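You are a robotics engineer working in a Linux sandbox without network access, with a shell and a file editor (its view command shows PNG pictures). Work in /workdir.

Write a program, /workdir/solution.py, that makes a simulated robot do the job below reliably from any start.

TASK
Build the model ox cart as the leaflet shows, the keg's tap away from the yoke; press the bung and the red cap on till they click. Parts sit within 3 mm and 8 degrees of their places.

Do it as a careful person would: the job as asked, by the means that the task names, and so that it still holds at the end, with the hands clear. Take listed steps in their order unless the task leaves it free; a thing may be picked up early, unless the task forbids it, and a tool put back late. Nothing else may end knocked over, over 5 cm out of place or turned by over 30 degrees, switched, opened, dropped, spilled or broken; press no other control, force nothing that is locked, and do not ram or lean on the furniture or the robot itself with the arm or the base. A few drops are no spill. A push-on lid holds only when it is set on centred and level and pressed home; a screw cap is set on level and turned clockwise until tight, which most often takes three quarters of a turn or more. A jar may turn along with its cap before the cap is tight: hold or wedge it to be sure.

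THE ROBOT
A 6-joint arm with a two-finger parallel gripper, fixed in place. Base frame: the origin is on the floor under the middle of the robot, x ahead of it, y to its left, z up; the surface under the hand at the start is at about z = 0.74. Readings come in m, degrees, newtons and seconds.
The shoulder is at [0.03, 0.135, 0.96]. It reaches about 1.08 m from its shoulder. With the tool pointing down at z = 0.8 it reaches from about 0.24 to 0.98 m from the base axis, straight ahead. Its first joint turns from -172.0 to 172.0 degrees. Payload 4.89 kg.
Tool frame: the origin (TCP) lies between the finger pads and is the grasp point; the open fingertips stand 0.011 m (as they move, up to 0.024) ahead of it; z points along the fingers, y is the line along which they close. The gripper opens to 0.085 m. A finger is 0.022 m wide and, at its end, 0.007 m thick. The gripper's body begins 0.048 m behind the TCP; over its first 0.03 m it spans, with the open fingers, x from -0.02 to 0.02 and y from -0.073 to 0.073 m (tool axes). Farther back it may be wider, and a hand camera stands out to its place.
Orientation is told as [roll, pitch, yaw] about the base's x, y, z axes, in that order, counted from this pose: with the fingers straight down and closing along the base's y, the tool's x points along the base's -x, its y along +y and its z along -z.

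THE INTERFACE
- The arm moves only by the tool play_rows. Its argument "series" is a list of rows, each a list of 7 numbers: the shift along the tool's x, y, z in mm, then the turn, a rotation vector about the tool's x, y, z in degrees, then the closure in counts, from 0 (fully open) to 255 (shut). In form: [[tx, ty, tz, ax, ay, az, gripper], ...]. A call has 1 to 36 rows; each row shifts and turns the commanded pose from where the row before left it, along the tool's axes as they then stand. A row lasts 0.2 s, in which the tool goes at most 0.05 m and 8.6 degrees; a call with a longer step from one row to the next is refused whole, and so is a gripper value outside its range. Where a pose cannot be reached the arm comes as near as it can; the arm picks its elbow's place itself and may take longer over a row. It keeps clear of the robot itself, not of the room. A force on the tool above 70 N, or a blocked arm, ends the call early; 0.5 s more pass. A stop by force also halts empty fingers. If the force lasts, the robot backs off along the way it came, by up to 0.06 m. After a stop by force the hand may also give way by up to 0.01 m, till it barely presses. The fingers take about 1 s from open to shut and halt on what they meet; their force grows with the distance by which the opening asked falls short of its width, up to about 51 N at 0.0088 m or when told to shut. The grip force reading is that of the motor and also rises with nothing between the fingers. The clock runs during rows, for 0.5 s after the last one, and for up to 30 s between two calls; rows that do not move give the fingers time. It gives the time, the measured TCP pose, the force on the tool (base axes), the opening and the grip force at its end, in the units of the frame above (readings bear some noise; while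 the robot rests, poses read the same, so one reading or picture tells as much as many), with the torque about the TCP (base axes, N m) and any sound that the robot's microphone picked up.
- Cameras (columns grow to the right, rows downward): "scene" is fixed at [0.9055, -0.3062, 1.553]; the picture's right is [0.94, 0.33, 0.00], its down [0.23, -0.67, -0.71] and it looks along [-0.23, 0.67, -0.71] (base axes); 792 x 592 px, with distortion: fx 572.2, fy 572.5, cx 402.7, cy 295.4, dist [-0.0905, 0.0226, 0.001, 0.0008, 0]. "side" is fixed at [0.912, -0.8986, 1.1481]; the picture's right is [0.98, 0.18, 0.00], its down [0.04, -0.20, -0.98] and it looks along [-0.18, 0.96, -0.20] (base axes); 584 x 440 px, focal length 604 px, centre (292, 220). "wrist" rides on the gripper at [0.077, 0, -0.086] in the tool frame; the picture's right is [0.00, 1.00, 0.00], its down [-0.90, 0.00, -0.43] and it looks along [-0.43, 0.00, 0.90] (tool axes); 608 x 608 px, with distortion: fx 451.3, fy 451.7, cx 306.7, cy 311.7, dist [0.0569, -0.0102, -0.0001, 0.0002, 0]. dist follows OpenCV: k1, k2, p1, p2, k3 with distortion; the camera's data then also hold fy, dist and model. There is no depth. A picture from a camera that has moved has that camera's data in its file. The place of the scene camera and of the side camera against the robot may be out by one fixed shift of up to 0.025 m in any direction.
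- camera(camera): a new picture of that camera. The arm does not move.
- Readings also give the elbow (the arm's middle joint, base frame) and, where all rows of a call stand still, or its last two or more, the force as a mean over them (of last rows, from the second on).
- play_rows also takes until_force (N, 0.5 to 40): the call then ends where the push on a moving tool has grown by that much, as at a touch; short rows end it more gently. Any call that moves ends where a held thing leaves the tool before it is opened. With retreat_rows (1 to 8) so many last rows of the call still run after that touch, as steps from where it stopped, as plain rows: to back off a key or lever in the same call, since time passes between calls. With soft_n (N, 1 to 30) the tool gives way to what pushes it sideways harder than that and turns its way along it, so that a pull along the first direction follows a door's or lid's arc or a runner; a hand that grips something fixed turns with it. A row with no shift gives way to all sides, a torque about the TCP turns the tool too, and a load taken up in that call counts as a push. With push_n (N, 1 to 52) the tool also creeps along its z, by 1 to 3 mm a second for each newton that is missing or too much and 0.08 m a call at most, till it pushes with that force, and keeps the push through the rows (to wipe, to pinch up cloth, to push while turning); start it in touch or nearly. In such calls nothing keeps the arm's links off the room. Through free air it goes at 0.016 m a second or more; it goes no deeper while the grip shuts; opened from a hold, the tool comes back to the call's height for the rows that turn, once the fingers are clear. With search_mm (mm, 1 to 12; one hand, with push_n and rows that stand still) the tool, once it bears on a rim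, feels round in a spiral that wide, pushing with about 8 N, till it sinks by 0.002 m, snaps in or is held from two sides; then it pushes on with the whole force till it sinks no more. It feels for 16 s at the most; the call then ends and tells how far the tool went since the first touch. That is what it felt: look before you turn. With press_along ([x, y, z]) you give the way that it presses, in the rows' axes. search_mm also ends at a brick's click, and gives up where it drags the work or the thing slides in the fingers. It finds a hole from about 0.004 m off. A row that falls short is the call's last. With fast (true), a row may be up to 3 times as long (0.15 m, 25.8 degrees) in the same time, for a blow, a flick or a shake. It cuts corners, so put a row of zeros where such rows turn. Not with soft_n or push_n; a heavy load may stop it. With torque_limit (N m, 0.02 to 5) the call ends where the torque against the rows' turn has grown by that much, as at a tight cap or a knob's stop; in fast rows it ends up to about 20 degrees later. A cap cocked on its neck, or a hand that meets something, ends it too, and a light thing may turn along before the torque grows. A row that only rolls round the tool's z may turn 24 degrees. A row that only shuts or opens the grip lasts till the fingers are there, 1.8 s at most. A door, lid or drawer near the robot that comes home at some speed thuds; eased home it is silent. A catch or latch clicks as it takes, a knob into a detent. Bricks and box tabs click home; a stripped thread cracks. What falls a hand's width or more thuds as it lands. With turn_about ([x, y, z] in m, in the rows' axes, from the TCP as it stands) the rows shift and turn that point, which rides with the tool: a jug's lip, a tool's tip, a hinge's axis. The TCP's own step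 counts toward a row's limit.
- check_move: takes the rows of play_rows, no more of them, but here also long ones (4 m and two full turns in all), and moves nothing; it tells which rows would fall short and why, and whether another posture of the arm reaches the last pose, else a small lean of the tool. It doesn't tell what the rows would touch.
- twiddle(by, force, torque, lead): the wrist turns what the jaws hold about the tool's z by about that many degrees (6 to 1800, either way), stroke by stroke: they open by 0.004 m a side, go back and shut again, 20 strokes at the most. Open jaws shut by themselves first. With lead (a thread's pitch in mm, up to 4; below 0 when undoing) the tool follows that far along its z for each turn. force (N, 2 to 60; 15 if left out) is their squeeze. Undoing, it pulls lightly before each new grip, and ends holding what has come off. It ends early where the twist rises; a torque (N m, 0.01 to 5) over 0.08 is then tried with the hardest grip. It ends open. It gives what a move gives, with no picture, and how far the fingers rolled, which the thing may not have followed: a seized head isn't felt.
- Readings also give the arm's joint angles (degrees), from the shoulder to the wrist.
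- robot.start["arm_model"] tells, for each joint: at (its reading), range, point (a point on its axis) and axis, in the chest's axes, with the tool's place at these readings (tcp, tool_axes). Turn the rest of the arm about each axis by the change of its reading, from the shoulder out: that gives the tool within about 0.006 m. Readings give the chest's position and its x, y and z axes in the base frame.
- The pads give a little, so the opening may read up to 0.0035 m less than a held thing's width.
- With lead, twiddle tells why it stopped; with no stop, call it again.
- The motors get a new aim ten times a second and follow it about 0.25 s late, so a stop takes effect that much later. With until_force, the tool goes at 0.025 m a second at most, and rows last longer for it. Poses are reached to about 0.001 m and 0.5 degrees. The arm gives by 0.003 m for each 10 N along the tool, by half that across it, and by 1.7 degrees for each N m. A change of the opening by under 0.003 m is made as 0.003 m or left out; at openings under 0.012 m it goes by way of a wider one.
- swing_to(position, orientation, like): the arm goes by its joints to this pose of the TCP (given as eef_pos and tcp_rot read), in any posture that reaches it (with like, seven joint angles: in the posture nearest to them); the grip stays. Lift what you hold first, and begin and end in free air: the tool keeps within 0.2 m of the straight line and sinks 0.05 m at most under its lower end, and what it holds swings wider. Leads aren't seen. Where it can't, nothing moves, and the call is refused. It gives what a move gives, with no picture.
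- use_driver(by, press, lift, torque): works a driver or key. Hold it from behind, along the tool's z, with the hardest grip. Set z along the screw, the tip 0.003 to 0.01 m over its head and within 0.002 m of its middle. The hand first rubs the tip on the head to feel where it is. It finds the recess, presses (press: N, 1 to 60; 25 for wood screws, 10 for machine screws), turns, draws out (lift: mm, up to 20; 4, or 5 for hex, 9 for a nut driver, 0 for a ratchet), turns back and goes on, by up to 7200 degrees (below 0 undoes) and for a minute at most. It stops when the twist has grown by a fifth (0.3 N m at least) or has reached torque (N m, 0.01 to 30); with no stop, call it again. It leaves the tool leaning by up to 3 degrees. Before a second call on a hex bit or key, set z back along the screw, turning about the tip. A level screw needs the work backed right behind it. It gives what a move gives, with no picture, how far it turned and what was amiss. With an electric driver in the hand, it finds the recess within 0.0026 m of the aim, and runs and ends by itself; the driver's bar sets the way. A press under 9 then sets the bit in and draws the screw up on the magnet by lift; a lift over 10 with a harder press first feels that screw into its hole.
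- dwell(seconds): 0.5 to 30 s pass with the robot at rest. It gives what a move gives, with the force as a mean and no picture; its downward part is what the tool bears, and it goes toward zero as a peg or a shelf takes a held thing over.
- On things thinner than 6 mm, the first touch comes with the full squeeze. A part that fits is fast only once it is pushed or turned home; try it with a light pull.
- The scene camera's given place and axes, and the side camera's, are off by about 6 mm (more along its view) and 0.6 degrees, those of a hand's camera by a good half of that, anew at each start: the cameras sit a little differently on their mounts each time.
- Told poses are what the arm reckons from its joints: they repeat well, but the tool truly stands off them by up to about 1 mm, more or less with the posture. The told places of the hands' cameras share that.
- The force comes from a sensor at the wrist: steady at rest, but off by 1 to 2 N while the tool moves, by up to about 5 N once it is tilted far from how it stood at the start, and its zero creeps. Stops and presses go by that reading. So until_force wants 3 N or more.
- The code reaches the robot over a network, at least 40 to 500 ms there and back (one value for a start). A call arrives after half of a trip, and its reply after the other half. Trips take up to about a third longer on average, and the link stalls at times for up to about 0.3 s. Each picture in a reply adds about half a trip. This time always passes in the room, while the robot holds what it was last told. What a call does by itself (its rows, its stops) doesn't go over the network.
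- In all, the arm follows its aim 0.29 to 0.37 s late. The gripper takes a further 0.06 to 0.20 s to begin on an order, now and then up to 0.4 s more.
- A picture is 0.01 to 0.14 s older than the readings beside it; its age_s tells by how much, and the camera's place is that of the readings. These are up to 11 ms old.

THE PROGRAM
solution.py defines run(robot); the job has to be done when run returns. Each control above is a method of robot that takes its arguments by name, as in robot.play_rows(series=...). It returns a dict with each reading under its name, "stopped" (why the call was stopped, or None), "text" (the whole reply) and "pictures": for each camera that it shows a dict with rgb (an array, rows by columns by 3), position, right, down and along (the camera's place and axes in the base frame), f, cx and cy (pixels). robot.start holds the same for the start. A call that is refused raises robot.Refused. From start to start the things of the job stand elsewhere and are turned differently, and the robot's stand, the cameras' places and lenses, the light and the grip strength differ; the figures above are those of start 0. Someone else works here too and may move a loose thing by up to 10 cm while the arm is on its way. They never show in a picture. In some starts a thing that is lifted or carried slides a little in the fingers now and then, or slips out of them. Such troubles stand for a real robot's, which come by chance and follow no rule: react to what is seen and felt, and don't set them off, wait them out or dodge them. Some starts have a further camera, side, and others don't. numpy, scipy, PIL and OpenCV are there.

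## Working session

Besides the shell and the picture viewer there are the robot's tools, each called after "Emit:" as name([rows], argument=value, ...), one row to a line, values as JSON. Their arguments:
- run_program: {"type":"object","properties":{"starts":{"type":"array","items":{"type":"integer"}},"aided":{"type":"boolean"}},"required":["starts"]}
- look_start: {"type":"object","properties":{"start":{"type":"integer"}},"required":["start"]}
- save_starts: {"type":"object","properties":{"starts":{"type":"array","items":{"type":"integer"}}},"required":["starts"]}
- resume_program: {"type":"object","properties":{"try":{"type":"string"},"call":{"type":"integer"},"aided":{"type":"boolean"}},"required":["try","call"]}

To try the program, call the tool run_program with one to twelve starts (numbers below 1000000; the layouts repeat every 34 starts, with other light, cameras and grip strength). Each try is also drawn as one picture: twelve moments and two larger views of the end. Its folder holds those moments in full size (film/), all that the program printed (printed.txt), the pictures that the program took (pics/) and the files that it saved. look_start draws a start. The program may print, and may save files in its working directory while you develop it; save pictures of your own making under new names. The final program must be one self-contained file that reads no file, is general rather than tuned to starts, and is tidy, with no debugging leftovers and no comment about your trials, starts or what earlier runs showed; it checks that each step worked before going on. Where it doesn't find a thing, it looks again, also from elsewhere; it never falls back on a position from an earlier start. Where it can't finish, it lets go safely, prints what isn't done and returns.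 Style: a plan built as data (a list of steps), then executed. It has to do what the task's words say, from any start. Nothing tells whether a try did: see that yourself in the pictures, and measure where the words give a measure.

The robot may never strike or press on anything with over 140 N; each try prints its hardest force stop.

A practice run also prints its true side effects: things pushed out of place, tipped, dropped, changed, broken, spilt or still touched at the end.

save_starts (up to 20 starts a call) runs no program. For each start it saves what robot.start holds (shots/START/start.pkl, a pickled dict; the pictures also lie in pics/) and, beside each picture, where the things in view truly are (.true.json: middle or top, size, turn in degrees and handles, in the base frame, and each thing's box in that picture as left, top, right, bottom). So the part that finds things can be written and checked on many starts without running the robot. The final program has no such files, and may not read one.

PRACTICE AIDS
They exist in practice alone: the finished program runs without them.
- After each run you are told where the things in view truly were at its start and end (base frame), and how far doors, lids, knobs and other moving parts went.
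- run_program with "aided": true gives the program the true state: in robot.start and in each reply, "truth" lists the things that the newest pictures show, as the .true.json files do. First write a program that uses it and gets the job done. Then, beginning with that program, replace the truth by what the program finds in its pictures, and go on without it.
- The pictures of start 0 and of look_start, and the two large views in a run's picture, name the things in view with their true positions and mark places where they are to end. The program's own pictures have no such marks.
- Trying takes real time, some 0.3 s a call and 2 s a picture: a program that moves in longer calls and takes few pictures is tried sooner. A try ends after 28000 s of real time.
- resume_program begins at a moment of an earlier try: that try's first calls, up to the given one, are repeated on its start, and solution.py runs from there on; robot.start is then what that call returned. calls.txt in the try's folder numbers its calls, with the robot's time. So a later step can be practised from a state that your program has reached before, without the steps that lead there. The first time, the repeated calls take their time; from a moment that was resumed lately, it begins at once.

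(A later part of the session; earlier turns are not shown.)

```bash
cd /workdir && cat src/i_job.py
```

```text
# ---------------------------------------------------------------- the job

# A part's place is given in its host's frame, and out is the shift from which it comes in.
Step = namedtuple("Step", "action kind host place out", defaults=[None] * 4)

PLAN = [
    Step("survey", "table"),
    *[Step("fit", "wheel", "frame", lying(Y, at=(-45, 67 * side, 78)), 55 * side * Y) for side in (1, -1)],
    *[Step("fit", "pin", "frame", pose((-45, 91.8 * side, 85.8)), 28 * Z) for side in (1, -1)],
    *[Step("fit", "saddle", "frame", pose((x, 0, 104)), 17 * Z) for x in (-73, -17)],
    Step("fit", "keg", "frame", pose((-45, 0, 140)), 20 * Z),
    Step("fit", "bung", "keg", pose((0, 0, 28.5)), 16 * Z),
    Step("press", "bung"),
    Step("check", "cart"),
    *[Step("fit", "stake", "frame", pose((x, y, 104)), 18 * Z) for x, y in STAKE_HOLES],
    Step("bring_near", "pole", "frame", pose((135.4, 0, 104)), Z),
    Step("fit", "yoke", "frame", pose((135.4, 0, 104)), 28 * Z),
    Step("fit", "cap", "frame", pose((135.4, 0, 118)), 16 * Z),
    Step("press", "cap"),
    Step("check", "cart"),
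]

# How far short of its place a part may be let go: it drops in by itself, or is pressed home afterwards.
SHORT = {"wheel": 2, "pin": 10, "saddle": 4, "keg": 3.5, "bung": 8, "stake": 5, "yoke": 5, "cap": 5}
PRESSED = [step.kind for step in PLAN if step.action == "press"]
# By how much a host may have moved since it was last seen, along and about the base's axes.
PLAY = {**dict.fromkeys(("frame", *RACKS), (1.5, 1.5, 0.2, 0.1, 0.1, 1)), "keg": (0.7, 0.7, 0.3, 2, 2, 0.7)}
PUSHES = (12, 19, 26, 33, 40, 47, 54, 54, 54)
STAND_OFF, UPRIGHT_REACH, TRIES = 42, 894, 10
# A step is tried again after a setback, and after a reckoning that its pictures did not allow.
MISHAPS = (Setback, ArithmeticError, LookupError, ValueError, cv2.error)


def squared(T, pinch):
    """A part's pose in the hand once the pads have centred it and turned it square to them."""
    axis = T[:3, :3] @ pinch.axis
    T = pivoted(T, swing(axis, np.sign(axis[1]) * Y), np.array(pinch.centre, float))
    return shifted(T, -apply(T, pinch.centre)[1] * Y)


def hover(site, stance):
    """The tool pose at which the held part is looked at before it goes to a site."""
    return shifted(stance.tool, 1.1 * site.out + 13 * Z)


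class Builder:
    """Carries out the steps of the plan. For each step that is done, done holds the part that it dealt with."""

    def __init__(self, robot):
        self.scene = Scene(robot)
        self.arm, self.done, self.move, self.shunned, self.slid = self.scene.arm, {}, None, [], False

    def host(self, step):
        return self.scene.all(step.host)[0]

    def goal(self, step):
        T = self.host(step).T
        return T @ step.place, T[:3, :3] @ step.out

    def undo(self, part):
        """Counts a part as loose again."""
        self.done, part.host = {number: thing for number, thing in self.done.items() if thing is not part}, None

    # ---- handling one part

    def take(self, part):
        scene, arm, stance, grasp = self.scene, self.arm, self.move.take, self.move.grasp
        part.T, before = nearest_alike(part.kind, part.T, stance.tool @ inv(grasp.T)), shifted(stance.tool, STAND_OFF * stance.way)
        if scene.room().clearance(before, arm.opening) < 8 or arm.opening < stance.opening:
            arm.open_to(stance.opening)
        scene.travel(before, 40)
        views, others = [scene.look()], scene.bodies(part)
        hidden = agreement(part.shape, part.T, views, others)[1] < 25
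        if not hidden and not scene.refit(part, views, (1.5, 1.5, 0.4, 1, 1, 3), others):
            if part.host:
                part.host.doubted = True
            part.doubted = True
            raise Setback(f"the {part.kind} is not where it was")
        tool = part.T @ grasp.T
        arm.open_to(stance.opening)
        arm.line(shifted(tool, STAND_OFF * stance.way))
        stopped = arm.feel(tool, 8) and apart(arm.at, tool)[0] > 2
        part.host, arm.clicked = None, False
        if not stopped:
            arm.shut()
        if stopped or not (8 if grasp.pinch.rough else grasp.pinch.width - 4.5) < arm.opening < grasp.pinch.width + 2:
            arm.open_to(stance.opening)
            arm.line(shifted(tool, STAND_OFF * stance.way))
            self.shunned.append(tool)
            raise Setback(f"the fingers did not get hold of the {part.kind}")
        scene.held, scene.in_hand = part, squared(inv(arm.at) @ part.T, grasp.pinch)
        if arm.feel(shifted(arm.aim, self.move.origin.out), 40, 4):
            raise Setback(f"the {part.kind} did not come along")

    def holds(self):
        return self.arm.opening > min(self.move.grasp.pinch.width / 2, 8)

    def sight(self, view):
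        """Corrects the pose of the held part, which may have slid in the fingers, and tells whether it was seen."""
        scene, shape, pivot = self.scene, self.scene.held.shape, np.array(self.move.grasp.pinch.centre, float)
        others, was = scene.bodies(*scene.family(scene.held)), view.tool @ scene.in_hand
        across, trials = view.tool[:3, 1], []
        down = axes(across * across[2] - Z, across)
        for x, tip in sorted(itertools.product((0, -5, 5), (0, -12, 12, -25, 25)), key=np.linalg.norm):
            for z in (0, 3, -4, 8):
                T = shifted(pivoted(was, turn(across, tip), pivot), down @ (x, 0, z))
                T = fit(shape, T, [view], stiffness((0.8, 0.3, 4, 0.7, 5, 0.7), down), others, (12, 8, 5, 3, 2), pivot=pivot)
                trials.append((agreement(shape, T, [view], others)[0] - np.linalg.norm((x, z, tip / 3)) / 150, T))
            value, T = max(trials, key=lambda t: t[0])
            if value > 0.62:
                break
        if value < 0.3:
            return False
        slide = offset(was, T, pivot)
        if np.linalg.norm(slide[:3]) < 2.2 and np.linalg.norm(slide[3:]) < 5:
            T = fit(shape, T, [view], stiffness((0.17, 0.3, 0.17, 0.7, 1, 0.7), down), others, (3, 2), was, pivot)
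        scene.in_hand = inv(view.tool) @ T
        return True

    def tool_for(self, goal):
        return nearest_alike(self.scene.held.kind, goal, self.arm.aim @ self.scene.in_hand) @ inv(self.scene.in_hand)

    def line_up(self, step):
        """From a picture of the held part and its host: the tool pose that puts the part in its place."""
        scene, view, host, part = self.scene, self.scene.look(), self.host(step), self.scene.held
        if not self.sight(view):
            raise Setback(f"the {part.kind} is not to be seen in the hand")
        others = scene.bodies(host) + [(part.shape, view.tool @ scene.in_hand)]
        seen = scene.refit(host, [view], PLAY[host.kind], others, (6, 4, 3, 2))
        if seen and host.kind == "keg":
            share, count = agreement(SHAPES["fittings"], host.T, [view], others)
            seen = count * (0.55 - share) < 5
        if not seen:
            host.doubted = True
            raise Setback(f"the {host.kind} is not where it was")
        tool = self.tool_for(self.goal(step)[0])
        if scene.room().clearance(tool, self.arm.opening) < -1.5:
            raise Setback(f"the {part.kind} has slid too far in the fingers")
        return tool

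    def let_go(self, stance):
        scene, arm, part = self.scene, self.arm, self.scene.held
        scene.move(part, arm.at @ scene.in_hand)
        scene.held = None
        arm.open_to(stance.opening)
        arm.feel(shifted(arm.aim, STAND_OFF * stance.way), 15, 5)

    def slide_in(self, step, tool, force):
        """Slides the held part into its place, and tells how far short of it the part stops."""
        arm, way, free = self.arm, unit(self.goal(step)[1]), self.arm.force
        level = abs(way[2]) < 0.5
        if level:
            # A sideways push would move the light cart sooner than stop the hand, so the entry is checked by eye.
            arm.feel(shifted(tool, 0.65 * self.goal(step)[1]), force, 2)
            tool, before = self.line_up(step), tool
            if apart(tool, before)[0] > 4:
                return np.inf
            arm.aim = arm.at
            tool = shifted(arm.at, (tool - arm.at)[:3, 3] @ way * way)
        arm.feel(tool if level else shifted(tool, -2 * way), force, 2)
        touch, short = arm.at, (arm.at - tool)[:3, 3] @ way
        if step.kind in PRESSED and step.host not in RACKS and 0.7 < short < 9.5:
            # The fingers keep the part straight as it meets its catch, but under a hard push it would slide in them.
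            for push in PUSHES[:2]:
                if not arm.clicked:
                    arm.bear(free + push * way)
            short = (arm.at - tool)[:3, 3] @ way
            # A catch that has not taken is a spring, which would throw the part if it were let go under load.
            arm.play([arm.at if arm.clicked else shifted(touch, 1.3 * way)] * 3)
        return short

    def caught(self, step):
        """Tells whether the part that was taken last has clicked home. From then on it must not be pulled."""
        return step.kind in PRESSED and step.host not in RACKS and self.arm.clicked

    def insert(self, step):
        scene, arm, stance, out = self.scene, self.arm, self.move.put, self.goal(step)[1]
        scene.travel(hover(self.move.site, stance), 40)
        for force, aside in ((9, 0), (12, 1.4), (15, -1.4), (20, 0)):
            tool = self.line_up(step)
            away = (tool @ scene.in_hand)[:3, 3] - (tool @ scene.mount)[:3, 3]
            tool = shifted(tool, aside * unit(np.cross(np.cross(out, away), out)))
            for above in (13, 0):
                arm.line(shifted(tool, out + above * Z))
            try:
                if self.slide_in(step, tool, force) < SHORT[step.kind] and self.holds() or self.caught(step):
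                    return self.let_go(stance)
            finally:
                if scene.held:
                    arm.feel(shifted(tool, out + 6 * unit(out) * Z), 25, 4)
            if not self.holds():
                raise Setback(f"the {step.kind} slipped out")
        self.shunned.append(tool)
        raise Setback(f"the {step.kind} does not go in")

    def set_down(self, site, stance):
        scene, arm = self.scene, self.arm
        scene.travel(hover(site, stance), 40)
        tool = stance.tool
        if not self.move.grasp.pinch.rough and self.sight(scene.look()):
            if scene.room().clearance(self.tool_for(site.T), arm.opening) > -1:
                tool = self.tool_for(site.T)
        for aside in (0, 2, -2, 4, -4):
            there = shifted(tool, aside * tool[:3, 1])
            arm.line(shifted(there, site.out))
            arm.feel(shifted(there, -2 * unit(site.out)), 7, 2)
            if apart(arm.at, there)[0] < 6 or not self.holds():
                break
        self.let_go(stance)

    def nudge(self, part):
        """Slides a part that can't be grasped further into the open, and tells whether there was a way to."""
        scene, arm = self.scene, self.arm
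        for _, start, opening, shift in Corner(scene.room(part), part.shape, part.T, scene.within_table).nudges():
            way_in = route(scene.room(), arm.aim, start, opening)
            if not way_in:
                continue
            arm.open_to(opening)
            arm.follow(way_in, 130)
            arm.shut()
            arm.feel(shifted(start, shift), 7, 4)
            arm.open_to(opening)
            scene.move(part, shifted(part.T, (arm.at - start)[:3, 3] * (1, 1, 0)))
            arm.feel(shifted(arm.aim, 25 * Z if opening and scene.room().clearance(shifted(arm.aim, 25 * Z), opening) > 0 else -5 * unit(shift)), 10)
            return True
        return False

    def sits(self, step, part, views):
        """Tells whether the views show a part in its place or, if it is yet to be pressed, ready over it."""
        (home, out), others, proud = self.goal(step), self.scene.bodies(part), part.kind in PRESSED
        home, trials = nearest_alike(part.kind, home, part.T), []
        goals = [shifted(home, up * unit(out)) for up in ((0, 4, 8) if proud else [0])]
        stiff = stiffness((2, 0.5, 0.5, 6, 1, 1) if part.kind == "keg" else (0.4, 0.4, 3, 3, 3, 2), home[:3, :3])
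        for goal in goals:
            for start in (goal, part.T):
                T = fit(part.shape, start, views, stiff, others, (6, 4, 3, 2), goal, 0 * X)
                trials.append((merit(part.shape, T, views, others, self.scene.palette), T))
        value, T = max(trials, key=lambda t: t[0])
        if value > 0.35:
            self.scene.move(part, T)
        far, turned = min(apart(T, nearest_alike(part.kind, goal, T)) for goal in goals)
        most_far, most_turned = (4, 25) if proud else (2, 5.5) if part.kind == "keg" else (2.5, 7.5)
        return value > 0.35 and far < most_far and turned < most_turned

    def verify(self, step, part, views):
        """Tells whether a part sits right, looking again from close by if the given views leave a doubt."""
        scene, host = self.scene, self.host(step)

        def shown(views):
            scene.refit(host, views, PLAY[host.kind], scene.bodies(host), (6, 4, 3, 2))
            return self.sits(step, part, views)

        return shown(views) or shown(scene.inspect(part) or [])

    def recover(self):
        """Empties the hand after a setback: puts a held part down, or notes where it fell."""
        scene, arm, part = self.scene, self.arm, self.scene.held
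        arm.play([arm.at] * 3)
        if not part or not self.holds():
            if part:
                scene.held, part.doubted = None, True
                scene.move(part, pose(arm.at[:3, 3] * (1, 1, 0) + TABLE * Z) @ RESTS[part.kind][0])
            arm.feel(shifted(arm.aim, 15 * Z), 10, 5)
            return
        try:
            self.set_down(self.move.origin, self.move.take)
        except Setback:
            arm.play([arm.at] * 3)
            if self.holds():
                arm.feel(shifted(arm.aim, (TABLE - arm.aim[2, 3]) * Z), 5, 5)
                self.let_go(self.move.take)
            else:
                self.recover()

    # ---- the steps

    def survey(self, number, step):
        self.scene.survey()

    def places(self, part, room):
        """Sites at which a part can be laid on the bare table."""
        return [Site(room, part.kind, pose(place, turn(Z, yaw)) @ rest, LIFT, self.shunned)
                for place in self.scene.free_places(part, 5 if part.kind == "keg" else 10)
                for rest in STEADY_RESTS[part.kind] for yaw in range(0, 360, 45)]

    def seats(self, step, room):
        """Empty holes in which a peg can be stood for a regrasp: in the racks and, for a pin, in the other axle."""
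        if step.kind not in ("pin", "bung", "stake"):
            return []
        seats = [step._replace(host=rack, place=place) for rack, place in SEATS[step.kind] if self.scene.all(rack)]
        seats += [other for other in PLAN if other.kind == step.kind == "pin" and other is not step]
        return [Site(room, step.kind, *self.goal(seat), self.shunned, seat) for seat in seats
                if all(apart(t.T, self.goal(seat)[0])[0] > 15 for t in self.scene.all(step.kind))]

    def bars(self, step, shape, T):
        """Tells whether a shape at this pose lies where the step's part has to pass."""
        (goal, out), room = self.goal(step), Room(None, [(shape, T)])
        return any(room.gap(SHAPES[step.kind], shifted(goal, s * out)) < 6 for s in np.linspace(0, 1.3, 8))

    def plan_move(self, step, part, bearable=0, aside=False):
        """A part's next move toward the step's place or, if aside, out of its way. None if there is no such move.

        Regrasps are thought of if the direct move costs more than is bearable. A part that is in its place already is
        drawn out the way it came.
        """
        scene, (T, out) = self.scene, self.goal(step)
        room, off = scene.room(part), (part.T - T)[:3, 3]
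        engaged = np.linalg.norm(np.cross(off, unit(out))) < 6 and np.linalg.norm(off) < np.linalg.norm(out)
        lies = shifted(part.T, max(0, TABLE - apply(part.T, part.shape.corners)[:, 2].min()) * Z)
        for _ in range(6):
            here = Site(room, part.kind, lies, out if engaged else LIFT, self.shunned)
            if aside:
                move = first_move(here, [], [s for s in self.places(part, room) if not self.bars(step, part.shape, s.T)])
            else:
                there = Site(room, part.kind, T, out, self.shunned, step)
                move = shared_grasp(here, there)
                if not move or move.cost > bearable:
                    move = first_move(here, self.places(part, room) + self.seats(step, room), [there]) or move
            if not move:
                break
            lifted, load = shifted(move.take.tool, here.out), (part.shape, inv(move.grasp.T))
            if not route(scene.room(), self.arm.aim, shifted(move.take.tool, STAND_OFF * move.take.way), move.take.opening):
                self.shunned.append(move.take.tool)
            elif not route(room, lifted, hover(move.site, move.put), move.grasp.pinch.width, load):
                self.shunned.append(move.put.tool)
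            else:
                return move

    def clear_way(self, step):
        """Moves the loose parts of other kinds that lie where the step's part has to pass."""
        for part in self.scene.all(*PINCHES):
            if not part.host and part.kind != step.kind and self.bars(step, part.shape, part.T):
                self.scene.locate(part)
                self.move = self.plan_move(step, part, aside=True)
                if self.move:
                    self.take(part)
                    self.set_down(self.move.site, self.move.put)
                elif not self.nudge(part):
                    raise Setback(f"the {part.kind} is in the way")
                self.scene.locate(part)
                if self.bars(step, part.shape, part.T):
                    raise Setback(f"the {part.kind} is still in the way")

    def fit(self, number, step):
        scene = self.scene
        self.clear_way(step)
        spares = [t for t in scene.all(step.kind) if t not in self.done.values()]
        spares.sort(key=lambda t: (bool(t.host), np.linalg.norm(t.middle - self.goal(step)[0][:3, 3])))
        for moves in range(6 + len(spares)):
            if not spares:
                raise Setback(f"the hand can't get at the {step.kind}")
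            part = spares[0]
            if not part.host or part.doubted:
                views = scene.locate(part)
                # A part that its catch has half taken would lift its host if it were pulled.
                if step.kind in PRESSED and apart(part.T, self.goal(step)[0])[0] < 12 and self.sits(step, part, views):
                    part.host = self.host(step)
                    return part
            self.move = self.plan_move(step, part, 13 + 4 * moves)
            if not self.move:
                if part.host or self.plan_move(step, part, aside=True) or not self.nudge(part):
                    spares.pop(0)
                continue
            self.take(part)
            target = self.move.site.step
            if not target:
                self.set_down(self.move.site, self.move.put)
                continue
            self.insert(target)
            if self.caught(target) or self.verify(target, part, [scene.look()]):
                part.host = self.host(target)
                if target is step:
                    return part
        raise Setback(f"the {step.kind} is not in its place")

    def bring_near(self, number, step):
        """Slides the cart a little way by its pole, if the step's place is too far out for an upright hand."""
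        scene, arm, frame = self.scene, self.arm, self.host(step)
        away = (self.goal(step)[0][:3, 3] - arm.kinematics.base) * (1, 1, 0)
        if np.linalg.norm(away) < UPRIGHT_REACH or self.slid:
            return
        room, far = scene.room(frame), min(np.linalg.norm(away) - UPRIGHT_REACH + 10, 38)
        shift = max((-far * turn(Z, yaw) @ unit(away) for yaw in (0, 12, -12, 25, -25)),
                    key=lambda shift: room.gap(frame.shape, shifted(frame.T, shift + 3 * Z), 5))
        grips = [pose((105, 0, 94), turn(Z, yaw) @ TOOL_DOWN @ turn(Y, tilt)) @ pose(-fingertip(17) * Z)
                 for yaw in (0, 180) for tilt in (0, 15, -15)]
        grip = min(grips, key=lambda T: arm.kinematics.strain(shifted(frame.T @ T, STAND_OFF * Z))
                   - min(scene.room().clearance(frame.T @ T, 32), 3))
        arm.open_to(32)
        scene.travel(shifted(frame.T @ grip, STAND_OFF * Z), 40)
        if not scene.refit(frame, [scene.look()], PLAY["frame"], scene.bodies(frame)) or arm.feel(frame.T @ grip, 8):
            frame.doubted = True
            raise Setback("the frame is not where it was")
        arm.shut()
        start, self.slid = arm.at, True
        arm.feel(shifted(arm.aim, shift), 30, 1.5)
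        arm.play([arm.at] * 2)
        scene.move(frame, shifted(frame.T, (arm.at - start)[:3, 3] * (1, 1, 0)))
        arm.open_to(32)
        arm.feel(shifted(arm.aim, STAND_OFF * Z), 15, 5)
        scene.locate(frame)

    def press(self, number, step):
        """Presses a part home with the fingertips, unless it has clicked as it was fitted."""
        scene, arm, part, fitting = self.scene, self.arm, self.done[number - 1], PLAN[number - 1]
        if self.caught(fitting):
            return part
        room, over = scene.room(part), (fingertip(0) + 8) * Z
        tools = [pose(apply(part.T, part.shape.hi * Z) + over, looking(yaw)) for yaw in range(0, 360, 15)]
        tool = min(tools, key=lambda T: arm.kinematics.strain(T) - min(room.clearance(T, 0), 10) + apart(T, arm.aim)[1] / 100)
        views = scene.views_of(part, 2, 190)
        arm.open_to(40)
        scene.travel(shifted(tool, 20 * Z), 30)
        if not self.verify(fitting, part, views + [scene.look()]):
            self.host(fitting).doubted = True
            self.undo(part)
            raise Setback(f"the {part.kind} is not where it was")
        home = nearest_alike(part.kind, self.goal(fitting)[0], part.T)
        top = apply(part.T, part.shape.hi * Z)
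        lean = (apply(home, (part.shape.hi + (inv(home) @ part.T)[:3, 3]) * Z) - top) * (1, 1, 0)
        tool = pose(top + over + lean / 2, tool[:3, :3])
        scene.travel(shifted(tool, 10 * Z))
        arm.shut()
        free = arm.force
        arm.feel(shifted(tool, -17 * Z), 4, 2)
        if np.linalg.norm(lean) > 1.5:
            # A part that leans is stood up under a light touch; pressed as it is, it would shove its host aside.
            arm.play([shifted(arm.aim, lean * s) for s in np.linspace(0, 1, 8)], push_n=3)
            arm.aim = arm.at
        for push in PUSHES:
            if not arm.clicked:
                arm.bear(free + push * Z)
        arm.play([arm.at] * 2)
        arm.feel(shifted(arm.at, 8 * Z), 40, 1)
        arm.line(shifted(arm.at, 30 * Z))
        if not arm.clicked and not (self.verify(fitting, part, scene.views_of(part, 3, 190)) and apart(part.T, home)[0] < 2):
            self.host(fitting).doubted = True
            raise Setback(f"the {part.kind} did not click")
        scene.move(part, home)
        return part

    def check(self, number, step):
        """Looks over what is fitted so far and has not clicked. The saddles are hidden, but the keg shows how they sit."""
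        scene, frame = self.scene, self.scene.all("frame")[0]
        views = scene.views_of(frame, 4, 330, (0, 20))
        if not scene.refit(frame, views, PLAY["frame"], scene.bodies(frame)):
            frame.doubted = True
            raise Setback("the frame is not where it was")
        for n, part in sorted(self.done.items()):
            if PLAN[n].action == "fit" and part.kind not in ("saddle", *PRESSED) and not self.verify(PLAN[n], part, views):
                self.undo(part)
                raise Setback(f"the {part.kind} is out of place")

    def settle_doubts(self):
        """Looks for the hosts that may have been moved. A keg that has been, counts as loose again."""
        fitted = {part: PLAN[n] for n, part in self.done.items() if PLAN[n].action == "fit"}
        for host in self.scene.all("frame", "keg", *RACKS):
            if host.doubted:
                views = self.scene.locate(host)
                if host in fitted and not self.verify(fitted[host], host, views):
                    self.undo(host)
                    raise Setback(f"the {host.kind} is out of place")

    def next_number(self, left):
        """Of like parts the farthest is fitted first, while the nearer places can still serve for a regrasp."""
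        if PLAN[left[0]].action != "fit":
            return left[0]
        alike = [n for n in left if PLAN[n][:2] == PLAN[left[0]][:2]]
        return max(alike, key=lambda n: np.linalg.norm(self.goal(PLAN[n])[0][:2, 3]))

    def build(self):
        """Works through the plan, and returns the numbers of the steps that could not be done."""
        setbacks = [0] * len(PLAN)
        while True:
            left = [n for n in range(len(PLAN)) if n not in self.done]
            if not left or max(setbacks) >= TRIES:
                return left
            number = self.next_number(left)
            step = PLAN[number]
            try:
                if setbacks[number] % 3 == 2 and self.scene.all("frame"):
                    self.scene.refresh()
                self.settle_doubts()
                self.done[number] = getattr(self, step.action)(number, step)
                self.shunned = []
            except MISHAPS as mishap:
                print(f"{step.action} {step.kind}: {mishap}")
                setbacks[number] += 1
                with contextlib.suppress(*MISHAPS):
                    self.recover()


def run(robot):
    left = Builder(robot).build()
    print("Not done: " + ", ".join(f"{PLAN[n].action} {PLAN[n].kind}" for n in left) if left else "The ox cart is built.")
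```

```bash
cd /workdir && cat src/d_view.py src/e_find.py
```

```text
# ---------------------------------------------------------------- pictures and edge fitting

FINE = 32  # steps to a grey level in a view's image


def camera_pose(picture):
    R = Rotation.from_matrix(np.c_[picture["right"], picture["down"], picture["along"]]).as_matrix()
    return pose(1000 * np.array(picture["position"]), R)


class View:
    """A picture freed of distortion, where it was taken from, and the shapes that ride with the camera and block it."""

    def __init__(self, picture, T, tool=None, blockers=()):
        self.T, self.tool, self.blockers = T, tool, list(blockers)
        rgb = np.asarray(picture["rgb"], np.uint8)
        self.size = np.array(rgb.shape[1::-1])
        lens = np.array([[picture["f"], 0, picture["cx"]], [0, picture.get("fy", picture["f"]), picture["cy"]], Z])
        bend = np.array(picture.get("dist", np.zeros(5)), float)
        self.lens = cv2.getOptimalNewCameraMatrix(lens, bend, self.size, 0)[0]
        maps = cv2.initUndistortRectifyMap(lens, bend, None, self.lens, self.size, cv2.CV_32FC1)
        rgb = cv2.remap(rgb, *maps, cv2.INTER_CUBIC, borderMode=cv2.BORDER_REPLICATE)
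        self.image = cv2.GaussianBlur(rgb.astype(np.int16) * FINE, (0, 0), 0.6)
        self.focal, self.centre = np.diag(self.lens)[:2], self.lens[:2, 2]

    def code(self, uv=None):
        """The colours of some pixels, or of all, as numbers into a palette."""
        colours = self.image if uv is None else self.image[uv[..., 1], uv[..., 0]]
        return colours // (4 * FINE) @ np.array([4096, 64, 1], np.int32)

    def slope(self):
        """The direction in which the brightness changes, shortened where it barely does."""
        grey = cv2.GaussianBlur(np.log(self.image @ np.full(3, 1 / 3 / FINE, np.float32) + 15), (0, 0), 1.5)
        dx, dy = cv2.Sobel(grey, cv2.CV_32F, 1, 0), cv2.Sobel(grey, cv2.CV_32F, 0, 1)
        return np.dstack([dx, dy]) / (np.hypot(dx, dy) + 0.3)[..., None]

    def project(self, points):
        c = (points - self.T[:3, 3]) @ self.T[:3, :3]
        return c[..., :2] / np.maximum(c[..., 2:], 1.0) * self.focal + self.centre

    def on_level(self, uv, z):
        xy = (np.asarray(uv, float) - self.centre) / self.focal
        way = np.concatenate([xy, np.ones(xy.shape[:-1] + (1,))], -1) @ self.T[:3, :3].T
        return self.T[:3, 3] + way * (z - self.T[2, 3]) / np.minimum(way[..., 2:], -0.02)

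    def from_above(self, image, corner, cell, count):
        """The image laid onto a level square grid that begins at a corner."""
        H = self.lens @ self.T[:3, :3].T @ np.c_[cell * X, cell * Y, corner - self.T[:3, 3]]
        laid = cv2.warpPerspective(image, H, (count, count), flags=cv2.WARP_INVERSE_MAP + cv2.INTER_LINEAR)
        if H[2, 2] + count * np.minimum(H[2, :2], 0).sum() < 0:
            laid[H[2, 0] * np.arange(count) < -H[2, 1] * np.arange(count)[:, None] - H[2, 2]] = 0
        return laid

    def inside(self, uv, margin=3):
        return np.all((uv > margin) & (uv < self.size - 1 - margin), -1)

    def sees(self, points, others=()):
        """Which points lie in the picture with nothing in front of them."""
        seen = self.inside(self.project(points))
        for shape, T in [*self.blockers, *others]:
            back = inv(T)
            seen[seen] = ~shape.hides(apply(back, points[seen]), apply(back, self.T[:3, 3]), 0.3)
        return seen

    def covered(self, things, paints=None):
        """A mask of the pixels that the things' solids cover, or only their solids of some paints."""
        mask = np.zeros(self.size[::-1], np.uint8)
        for shape, T in things:
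            for solid, paint in zip(shape.solids, shape.paints):
                if paints is None or paint in paints:
                    uv = self.project(apply(T, solid)).clip(-2e4, 2e4)
                    cv2.fillConvexPoly(mask, cv2.convexHull(uv.astype(np.int32)), 1)
        return cv2.dilate(mask, np.ones((5, 5), np.uint8)) > 0


def read(image, uv):
    uv = uv.astype(np.float32)
    return cv2.remap(image, uv[..., 0], uv[..., 1], cv2.INTER_LINEAR, borderMode=cv2.BORDER_REPLICATE)


class Trace:
    """The visible edges of a shape at a pose, as points of one view with the normals across them."""

    def __init__(self, shape, T, view, others=(), count=350):
        eye = apply(inv(T), view.T[:3, 3])
        pixel = np.linalg.norm(eye - shape.middle) / view.focal[0]
        self.slack = np.clip(0.45 / pixel, 1.0, 1.6)
        edge, t, outline = shape.samples(eye, max(2.0 * pixel, min(14 * shape.radius / count, 9 * pixel)))
        a, b = shape.edges[edge, :3], shape.edges[edge, 3:6]
        local = a + t[:, None] * (b - a)
        keep = view.sees(apply(T, local), others) if len(local) else np.zeros(0, bool)
        if keep.any():
            keep[keep] = ~shape.hides(local[keep], eye)
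        self.view, self.edge, self.t, self.outline, self.local = view, edge[keep], t[keep], outline[keep], local[keep]
        points = apply(T, self.local)
        self.uv = view.project(points)
        along = unit(view.project(points + 0.1 * unit(b - a)[keep] @ T[:3, :3].T) - self.uv)
        self.normal = along[:, ::-1] * [1, -1]

    def support(self, poses):
        """For each of many nearby poses, how much of these edges the picture would show."""
        points = self.local[::3] @ poses[:, :3, :3].transpose(0, 2, 1) + poses[:, None, :3, 3]
        return (dot(read(self.view.slope(), self.view.project(points)), self.normal[::3]) ** 2).sum(1)

    def search(self, reach):
        """For each point, the offset (px) of the best picture edge within reach, and its contrast."""
        if not len(self.uv):
            self.offset = self.contrast = self.goal = np.zeros(0)
            return self
        s = np.arange(-reach - 1, reach + 1.01, 0.5)
        line = self.uv[:, None] + s[:, None] * self.normal[:, None]
        side = (self.normal[:, ::-1] * [1, -1])[:, None]
        profile = sum(read(self.view.image, line + k * side) for k in (-1, 0, 1)) / np.float32(3 * FINE)
        slope = np.linalg.norm(profile[:, 2:] - profile[:, :-2], axis=2)
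        mid = slope[:, 1:-1]
        peak = (mid >= slope[:, :-2]) & (mid > slope[:, 2:])
        contrast = mid / (20 + profile[:, 2:-2].mean(2))
        merit = peak * np.minimum(contrast, 0.3) * np.exp(-0.5 * (s[2:-2] / (0.6 * reach)) ** 2)
        i, rows = merit.argmax(1), np.arange(len(mid))
        before, here, after = slope[rows, i], slope[rows, i + 1], slope[rows, i + 2]
        self.offset = s[i + 2] + 0.25 * np.clip((after - before) / (2 * here - before - after + 1e-6), -1, 1)
        self.contrast = contrast[rows, i] * peak[rows, i]
        self.goal = ((self.uv + self.offset[:, None] * self.normal) * self.normal).sum(1)
        return self

    def errors(self, T, scale):
        """Misfits (px) at pose T, their weights, the points, and the misfits' gradients by the points."""
        points = apply(T, self.local)
        miss = self.goal - (self.view.project(points) * self.normal).sum(1)
        weight = np.clip((self.contrast - 0.03) / 0.1, 0, 1) * np.clip(1 - (miss / scale) ** 2, 0, 1) ** 2
        c = (points - self.view.T[:3, 3]) @ self.view.T[:3, :3]
        across = np.c_[self.normal, -(self.normal * c[:, :2]).sum(1) / c[:, 2]] * self.view.focal[0] / c[:, 2:]
        return miss, weight, points, across @ self.view.T[:3, :3].T


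def nudged(T, step):
    """T shifted (mm) and turned about its own origin (degrees) in the outer axes."""
    return pose(T[:3, 3] + step[:3], from_rotvec(step[3:]) @ T[:3, :3])


def gradient(points, across, about):
    return np.c_[across, np.radians(np.cross(points - about, across))]


def stiffness(spread, R=np.eye(3)):
    """The weights that hold a pose within a spread (mm, degrees) along and about the axes R."""
    B = np.kron(np.eye(2), R)
    return B / np.square(np.asarray(spread, float)) @ B.T


def offset(T, U, point):
    """The shift of one of T's points, and the turn, that take T to U."""
    return np.r_[apply(U, point) - apply(T, point), rotvec(U[:3, :3] @ T[:3, :3].T)]


def fit(shape, T, views, stiff, others=(), reaches=(6, 4, 3, 2), prior=None, pivot=None):
    """Refines a pose on the edges in the views, held to the prior as stiffly as given."""
    prior, pivot = T if prior is None else prior, shape.middle if pivot is None else pivot
    for reach in reaches:
        traces = [t.search(reach) for t in (Trace(shape, T, v, others) for v in views) if len(t.uv)]
        for scale in (1.5, 1.0, 0.7):
            H, g = stiff.copy(), stiff @ offset(T, prior, pivot)
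            for trace in traces:
                miss, weight, points, across = trace.errors(T, max(scale * reach, 1.3))
                J = gradient(points, across, apply(T, pivot))
                weight = weight / (0.5 * reach) ** 2
                H, g = H + J.T @ (J * weight[:, None]), g + J.T @ (weight * miss)
            step = np.linalg.solve(H, g)
            T = shifted(pivoted(T, from_rotvec(step[3:]), pivot), step[:3])
    return T


def agreement(shape, T, views, others=()):
    """The share of a shape's visible edges that the views show, and how many edge points were looked at."""
    traces = [Trace(shape, T, v, others).search(2) for v in views]
    hits = np.concatenate([[]] + [(np.abs(t.offset) < t.slack) * np.clip((t.contrast - 0.03) / 0.07, 0, 1) for t in traces])
    return (hits.mean() if len(hits) else 0.0), len(hits)


# ---------------------------------------------------------------- finding things

def tint(rgb):
    c = np.log(rgb + 6.0)
    return np.stack([c[..., 0] - c[..., 1], c[..., 1] - c[..., 2], c.mean(-1)], -1)


def palette_from(views):
    """For each pixel code, the chance of each paint. The commonest colour at table height is the table's."""
    tints = []
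    for view in views:
        uv = np.mgrid[4:view.size[0]:8, 4:view.size[1]:8].reshape(2, -1).T
        reach = np.linalg.norm(view.on_level(uv, TABLE)[:, :2], axis=1)
        uv = uv[(reach > 550) & (reach < 900)]
        tints.append(tint(view.image[uv[:, 1], uv[:, 0]] / FINE))
    tints = np.concatenate(tints)
    table = np.median(tints, 0)
    for _ in range(12):
        weight = np.exp(-0.5 * (((tints - table) / (0.03, 0.03, 0.3)) ** 2).sum(1))
        table = weight @ tints / weight.sum()
    colours = tint(np.mgrid[2:256:4, 2:256:4, 2:256:4].reshape(3, -1).T) - table
    chances = np.zeros((len(colours), len(TINTS)), np.float32)
    for number, paint in enumerate(PAINTS):
        for share, (mean, spread, (a, b, c)) in zip((2, 0.5) if paint == "table" else (1, 0.7), TINTS[paint]):
            C = np.outer(spread, spread) * np.array([[1, a, b], [a, 1, c], [b, c, 1]])
            far = (((colours - mean) @ np.linalg.inv(C)) * (colours - mean)).sum(1)
            chances[:, number] += share * (1 + far / 8) ** -5.5 / np.sqrt(np.linalg.det(C))
    chances /= chances.sum(1, keepdims=True) + 0.3
    browns = [PAINTS.index("bed"), PAINTS.index("dark")]
    chances[:, browns] += 0.6 * chances[:, browns[::-1]]
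    chances[:, PAINTS.index("white")] = np.interp(colours[:, 1], (-0.4, -0.28, -0.16, -0.02), (0, 1, 1, 0))
    return chances


def shown_dots(shape, T, view, others):
    """Which of a shape's painted points a view shows."""
    points = apply(T, shape.dots + 0.5 * shape.normals)
    use = (unit(view.T[:3, 3] - points) * (shape.normals @ T[:3, :3].T)).sum(1) > 0.3
    use[use] = view.sees(points[use], [(shape, T), *others])
    return use


def paint_match(shape, poses, views, shown, palette):
    """For each pose, how well the colours in the views fit a shape's paints."""
    total = np.zeros(len(poses))
    for view, use in zip(views, shown):
        points = shape.dots[use] @ poses[:, :3, :3].transpose(0, 2, 1) + poses[:, None, :3, 3]
        uv = (view.project(points) + 0.5).clip(0, view.size - 1).astype(int)
        total += palette[view.code(uv), shape.paint[use]].sum(1)
    return total / max(1, np.sum(shown))


def settle(shape, T, views, others, palette, spread, seed=0):
    """Moves a rough pose, by about the spread (mm, degrees), to where the colours fit best."""
    chance = np.random.default_rng(seed)
    for scale in (1.0, 0.5):
        shown = [shown_dots(shape, T, v, others) for v in views]
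        centre, width = np.zeros(6), scale * np.array(spread, float)
        for _ in range(5):
            steps = centre + width * chance.standard_normal((48, 6))
            poses = np.tile(np.eye(4), (len(steps), 1, 1))
            poses[:, :3, :3] = Rotation.from_rotvec(steps[:, 3:], degrees=True).as_matrix() @ T[:3, :3]
            poses[:, :3, 3] = apply(T, shape.middle) + steps[:, :3] - poses[:, :3, :3] @ shape.middle
            value = paint_match(shape, poses, views, shown, palette) - 0.002 * ((steps / spread) ** 2).sum(1)
            best = steps[np.argsort(-value)[:8]]
            centre, width = best.mean(0), 0.7 * best.std(0) + 0.35 * width
        T = shifted(pivoted(T, from_rotvec(centre[3:]), shape.middle), centre[:3])
    return T


def merit(shape, T, views, others, palette):
    """From 0 to 1: how surely the views show this shape at this pose."""
    share, count = agreement(shape, T, views, others)
    match = paint_match(shape, T[None], views, [shown_dots(shape, T, v, others) for v in views], palette)[0]
    return share * min(1.0, 0.15 + 1.3 * match) * count / (count + 8)


@functools.cache
def stencils(kind, fallen):
    """For each way to rest: its pose, points on top with their paints, and points just outside the outline."""
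    shape, found = SHAPES[kind], []
    for rest in RESTS[kind][:2 if kind == "keg" else None] + ODD_RESTS.get(kind, []) * fallen:
        top = np.flatnonzero((shape.normals @ rest[2, :3] > 0.5)
                             & ~shape.hides(shape.dots + 0.5 * shape.normals, apply(inv(rest), 1e4 * Z)))
        top = top[np.linspace(0, len(top) - 1, min(len(top), 36)).astype(int)]
        corners = apply(rest, shape.corners)
        ring = (corners[:, None, :2] + circle(3 + shape.radius / 12, 8)).reshape(-1, 2)
        ring = ring[np.resize(ConvexHull(ring).vertices, len(ConvexHull(ring).vertices) + 1)]
        walked = np.r_[0, np.cumsum(np.linalg.norm(np.diff(ring, axis=0), axis=1))]
        stops = np.linspace(0, walked[-1], 20, endpoint=False)
        halo = np.c_[(*(np.interp(stops, walked, c) for c in ring.T), np.full(20, min(12, corners[:, 2].mean())))]
        if kind == "hem":
            halo = np.repeat(halo[halo[:, 1] < 8], 2, 0)
        found.append((rest, apply(rest, shape.dots[top]), shape.paint[top], halo))
    return found


def footholds(xy, fixtures):
    """The level places at these points where something could lie: on the table or on top of a fixture."""
    found = []
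    for level in (0, 7, 14.6, 18, 28, 104):
        points = np.c_[xy, np.full(len(xy), TABLE + level)]
        below, above = (gaps(points + dz * Z, fixtures, 2) for dz in (-3, 3.5))
        found.append(points[((below < 0) | (level == 0)) & (above > 0)])
    return np.concatenate(found)


def guesses(kind, views, others, fixtures, palette, centre, span, fallen=False):
    """Rough poses within span of a centre at which the views show a thing's paints, unexplained by other things.

    A thing that may have fallen is also looked for in odd poses.
    """
    shape = SHAPES[kind]
    paints = np.unique(shape.paint)
    cell = np.clip(shape.radius / 20, 2, 5)
    count = int(2 * (span + 1.5 * shape.radius + 20) / cell)
    corner = centre[:2] - cell * count / 2
    tall = [(s, T) for s, T in others if not any(s is f for f, _ in fixtures)]
    images, chances = [], (150 * palette[:, paints]).astype(np.uint8)
    for view in views:
        seen = ~view.covered([*view.blockers, *tall])
        fresh = seen & ~view.covered(fixtures, [PAINTS[p] for p in paints])
        images.append(np.dstack([chances[view.code()] * fresh[..., None], seen * np.uint8(150)]))

    @functools.cache
    def layer(level):
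        total = np.zeros((count, count, len(paints) + 1), np.uint16)
        for view, image in zip(views, images):
            total += view.from_above(image, np.r_[corner, TABLE + 6 * level], cell, count)
        return (total[..., :-1] * (np.float32(150) / (total[..., -1:] + 60))).astype(np.uint8).reshape(-1, len(paints)).T.copy()

    def rate(places, yaws):
        rates = np.zeros((len(yaws), len(places)), np.float32)
        cells = np.round((places[:, :2] - corner) / cell).astype(int) @ (1, count)
        steps = np.array([np.round((points @ turn(Z, yaw).T)[:, :2] / cell).astype(int) @ (1, count) for yaw in yaws])
        for ground in np.unique(places[:, 2]):
            on = np.flatnonzero(places[:, 2] == ground)
            levels = np.round((points[:, 2] + ground - TABLE) / 6).astype(int)
            rates[:, on] = sum(np.float32(w / 150) * layer(level)[c].take(cells[on] + step[:, None], mode="clip")
                               for w, level, c, step in zip(weights, levels, channels, steps.T))
        return rates

    ticks = np.arange(-span, span + 1, 2 * cell)
    grid = np.stack(np.meshgrid(ticks, ticks), -1).reshape(-1, 2) + centre[:2]
    wanted = (np.linalg.norm(grid - centre[:2], axis=1) <= span + cell) & (np.linalg.norm(grid, axis=1) < REACH + shape.radius)
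    places = footholds(grid[wanted], fixtures)
    found = []
    for rest, dots, paint, halo in stencils(kind, fallen):
        points, weights = np.r_[dots, halo], np.r_[np.full(len(dots), 1 / len(dots)), np.full(len(halo), -0.7 / len(halo))]
        channels = np.searchsorted(paints, np.r_[paint, np.full(len(halo), np.bincount(paint).argmax())])
        inner, outer = np.sort(np.linalg.norm(halo[:, :2], axis=1))[[0, -1]]
        likely = places[rate(places, (0, 45, 90, 135)).max(0) > 0.03]
        yaws = np.arange(0, 360, 10.0)
        rates = rate(likely, yaws)
        for _ in range(6):
            if not rates.size or rates.max() < 0.08:
                break
            i, j = np.unravel_index(rates.argmax(), rates.shape)
            close = np.linalg.norm(likely - likely[j], axis=1) < 0.7 * outer
            alike = np.abs((yaws - yaws[i] + 180) % 360 - 180) < (50 if outer > 1.2 * inner else 181)
            rates[np.ix_(alike, close)] = -1
            fine = likely[j] + cell * np.array([(x, y, 0) for x in range(-3, 4) for y in range(-3, 4)])
            turns = yaws[i] + np.arange(-8, 9, 2)
            finer = rate(fine, turns)
            i, j = np.unravel_index(finer.argmax(), finer.shape)
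            found.append((finer.max(), pose(fine[j], turn(Z, turns[i])) @ rest))
    found.sort(key=lambda f: -f[0])
    return [T for value, T in found[:16 if fallen else 8] if value > 0.5 * found[0][0]]


def keg_turned_right(T, views, others, palette):
    """The keg's body looks alike all round and from both ends: its tap and bung hole tell how it lies."""
    trials = []
    for end, roll in itertools.product((0, 180), np.arange(0, 360, 15)):
        U = T @ pose(R=turn(Z, end) @ turn(X, roll))
        U = fit(SHAPES["fittings"], U, views, stiffness((0.3, 0.3, 0.3, 8, 0.3, 0.3), U[:3, :3]), others, (6, 3), None, 0 * X)
        trials.append((merit(SHAPES["fittings"], U, views, others, palette), U))
    return fit(SHAPES["keg"], max(trials, key=lambda t: t[0])[1], views, stiffness((2, 2, 2, 3, 3, 3)), others, (3, 2))


def best_outlined(shape, T, poses, views, others):
    """Of many poses near T, the one whose edges the views show best."""
    traces = [Trace(shape, T, view, others) for view in views]
    return poses[np.argmax(sum(t.support(poses) for t in traces if len(t.uv)))]


def outlines_on(fixture, kind, views):
    """Rough poses on top of a fixture, by edges alone: for a part that has the fixture's colour."""
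    shape, T = fixture
    grid = np.mgrid[shape.lo[0]:shape.hi[0]:2.5, shape.lo[1]:shape.hi[1]:2.5, :1].reshape(3, -1).T
    places, found = footholds(apply(T, grid)[:, :2], [fixture]), []
    for level in set(places[:, 2]) - {TABLE}:
        on = places[places[:, 2] == level]
        for rest, yaw in itertools.product(RESTS[kind], range(0, 360, 20)):
            if abs(rest[2, 2]) < 0.5 or not yaw:
                poses = np.array([pose(place, turn(Z, yaw)) for place in on]) @ rest
                found.append(best_outlined(SHAPES[kind], pose(on.mean(0), turn(Z, yaw)) @ rest, poses, views, ()))
    return found


def leaflet_at(hem, views, others, palette):
    """How well the views show a leaflet that stands at a hem, with its print or its back to the robot, and its pose."""
    shape, found = SHAPES["leaflet"], []
    steps = np.array([pose((x, y, 0), turn(Z, a)) for x in range(-90, 91, 5) for y in range(-18, 19, 4) for a in range(-3, 4)])
    strip = np.array([(x, y, 1.66 * y) for x in range(-200, 201, 8) for y in range(10, 60, 6)])
    for printed, side in ((True, np.eye(4)), (False, pose(190 * Y, turn(Z, 180)))):
        T = best_outlined(shape, hem @ side, hem @ steps @ side, views, others)
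        T = fit(shape, T, views, stiffness((8, 8, 0.1, 0.02, 0.02, 3)), others)
        points = apply(T @ inv(side), strip)
        codes = np.concatenate([v.code(v.project(points[v.sees(points, others)]).astype(int)) for v in views])
        inked = palette[codes, PAINTS.index("dark")].sum() > 0.07 * len(codes)
        share, count = agreement(shape, T, views, others)
        found.append((share * count / (count + 60) - 0.2 * (inked != printed), T))
    return max(found, key=lambda f: f[0])


def best_fit(kind, starts, views, others, palette):
    """The best pose that can be made of some rough ones, and its merit."""
    shape, fixture = SHAPES[kind], SHAPES[kind].radius > 80

    def refined(T, spread, seed=None):
        near = [v for v in views if v.inside(v.project(apply(T, shape.middle)), -0.6 * shape.radius)]
        if seed is not None:
            T = settle(shape, T, near, others, palette, spread, seed)
        T = fit(shape, T, near, stiffness(np.maximum(spread, (0, 0, 1, 0, 0, 0))), others)
        return merit(shape, T, near, others, palette), T, near

    level = (8, 8, 0.1, 0.02, 0.02, 6) if fixture else (3, 3, 0.1, 0.5, 0.5, 8)
    seeds = [0] if fixture else [None, 0]
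    trials = [refined(T, level, seed) for T in starts for seed in seeds]
    trials.sort(key=lambda t: -t[0])
    if not trials:
        return 0.0, None
    if fixture:
        steps = np.array([shifted(pivoted(np.eye(4), turn(Z, a), shape.middle), (x, y, 0))
                          for x in range(-18, 19, 3) for y in range(-18, 19, 3) for a in np.arange(-10.5, 11, 1.5)])
        trials += [refined(best_outlined(shape, T, T @ steps, near, others), level) for _, T, near in trials[:3]]
    else:
        for seed, (_, T, _) in enumerate([trials[0]] + trials[:4]):
            value, T, near = refined(T, (3, 3, 4, 10, 10, 8), seed or None)
            trials.append((value - 0.03, T, near))
    if kind == "cap":
        # From above, a cap on its head has much the same outline as an upright one: its socket tells them apart.
        trials = [(value * (1 + 0.3 * agreement(SHAPES["socket"], T, near, others)[0]), T, near) for value, T, near in trials]
    value, T, near = max(trials, key=lambda t: t[0])
    if kind == "keg" and value > 0.3:
        T = keg_turned_right(T, near, others, palette)
        value = merit(shape, T, near, others, palette)
    return value, T
```

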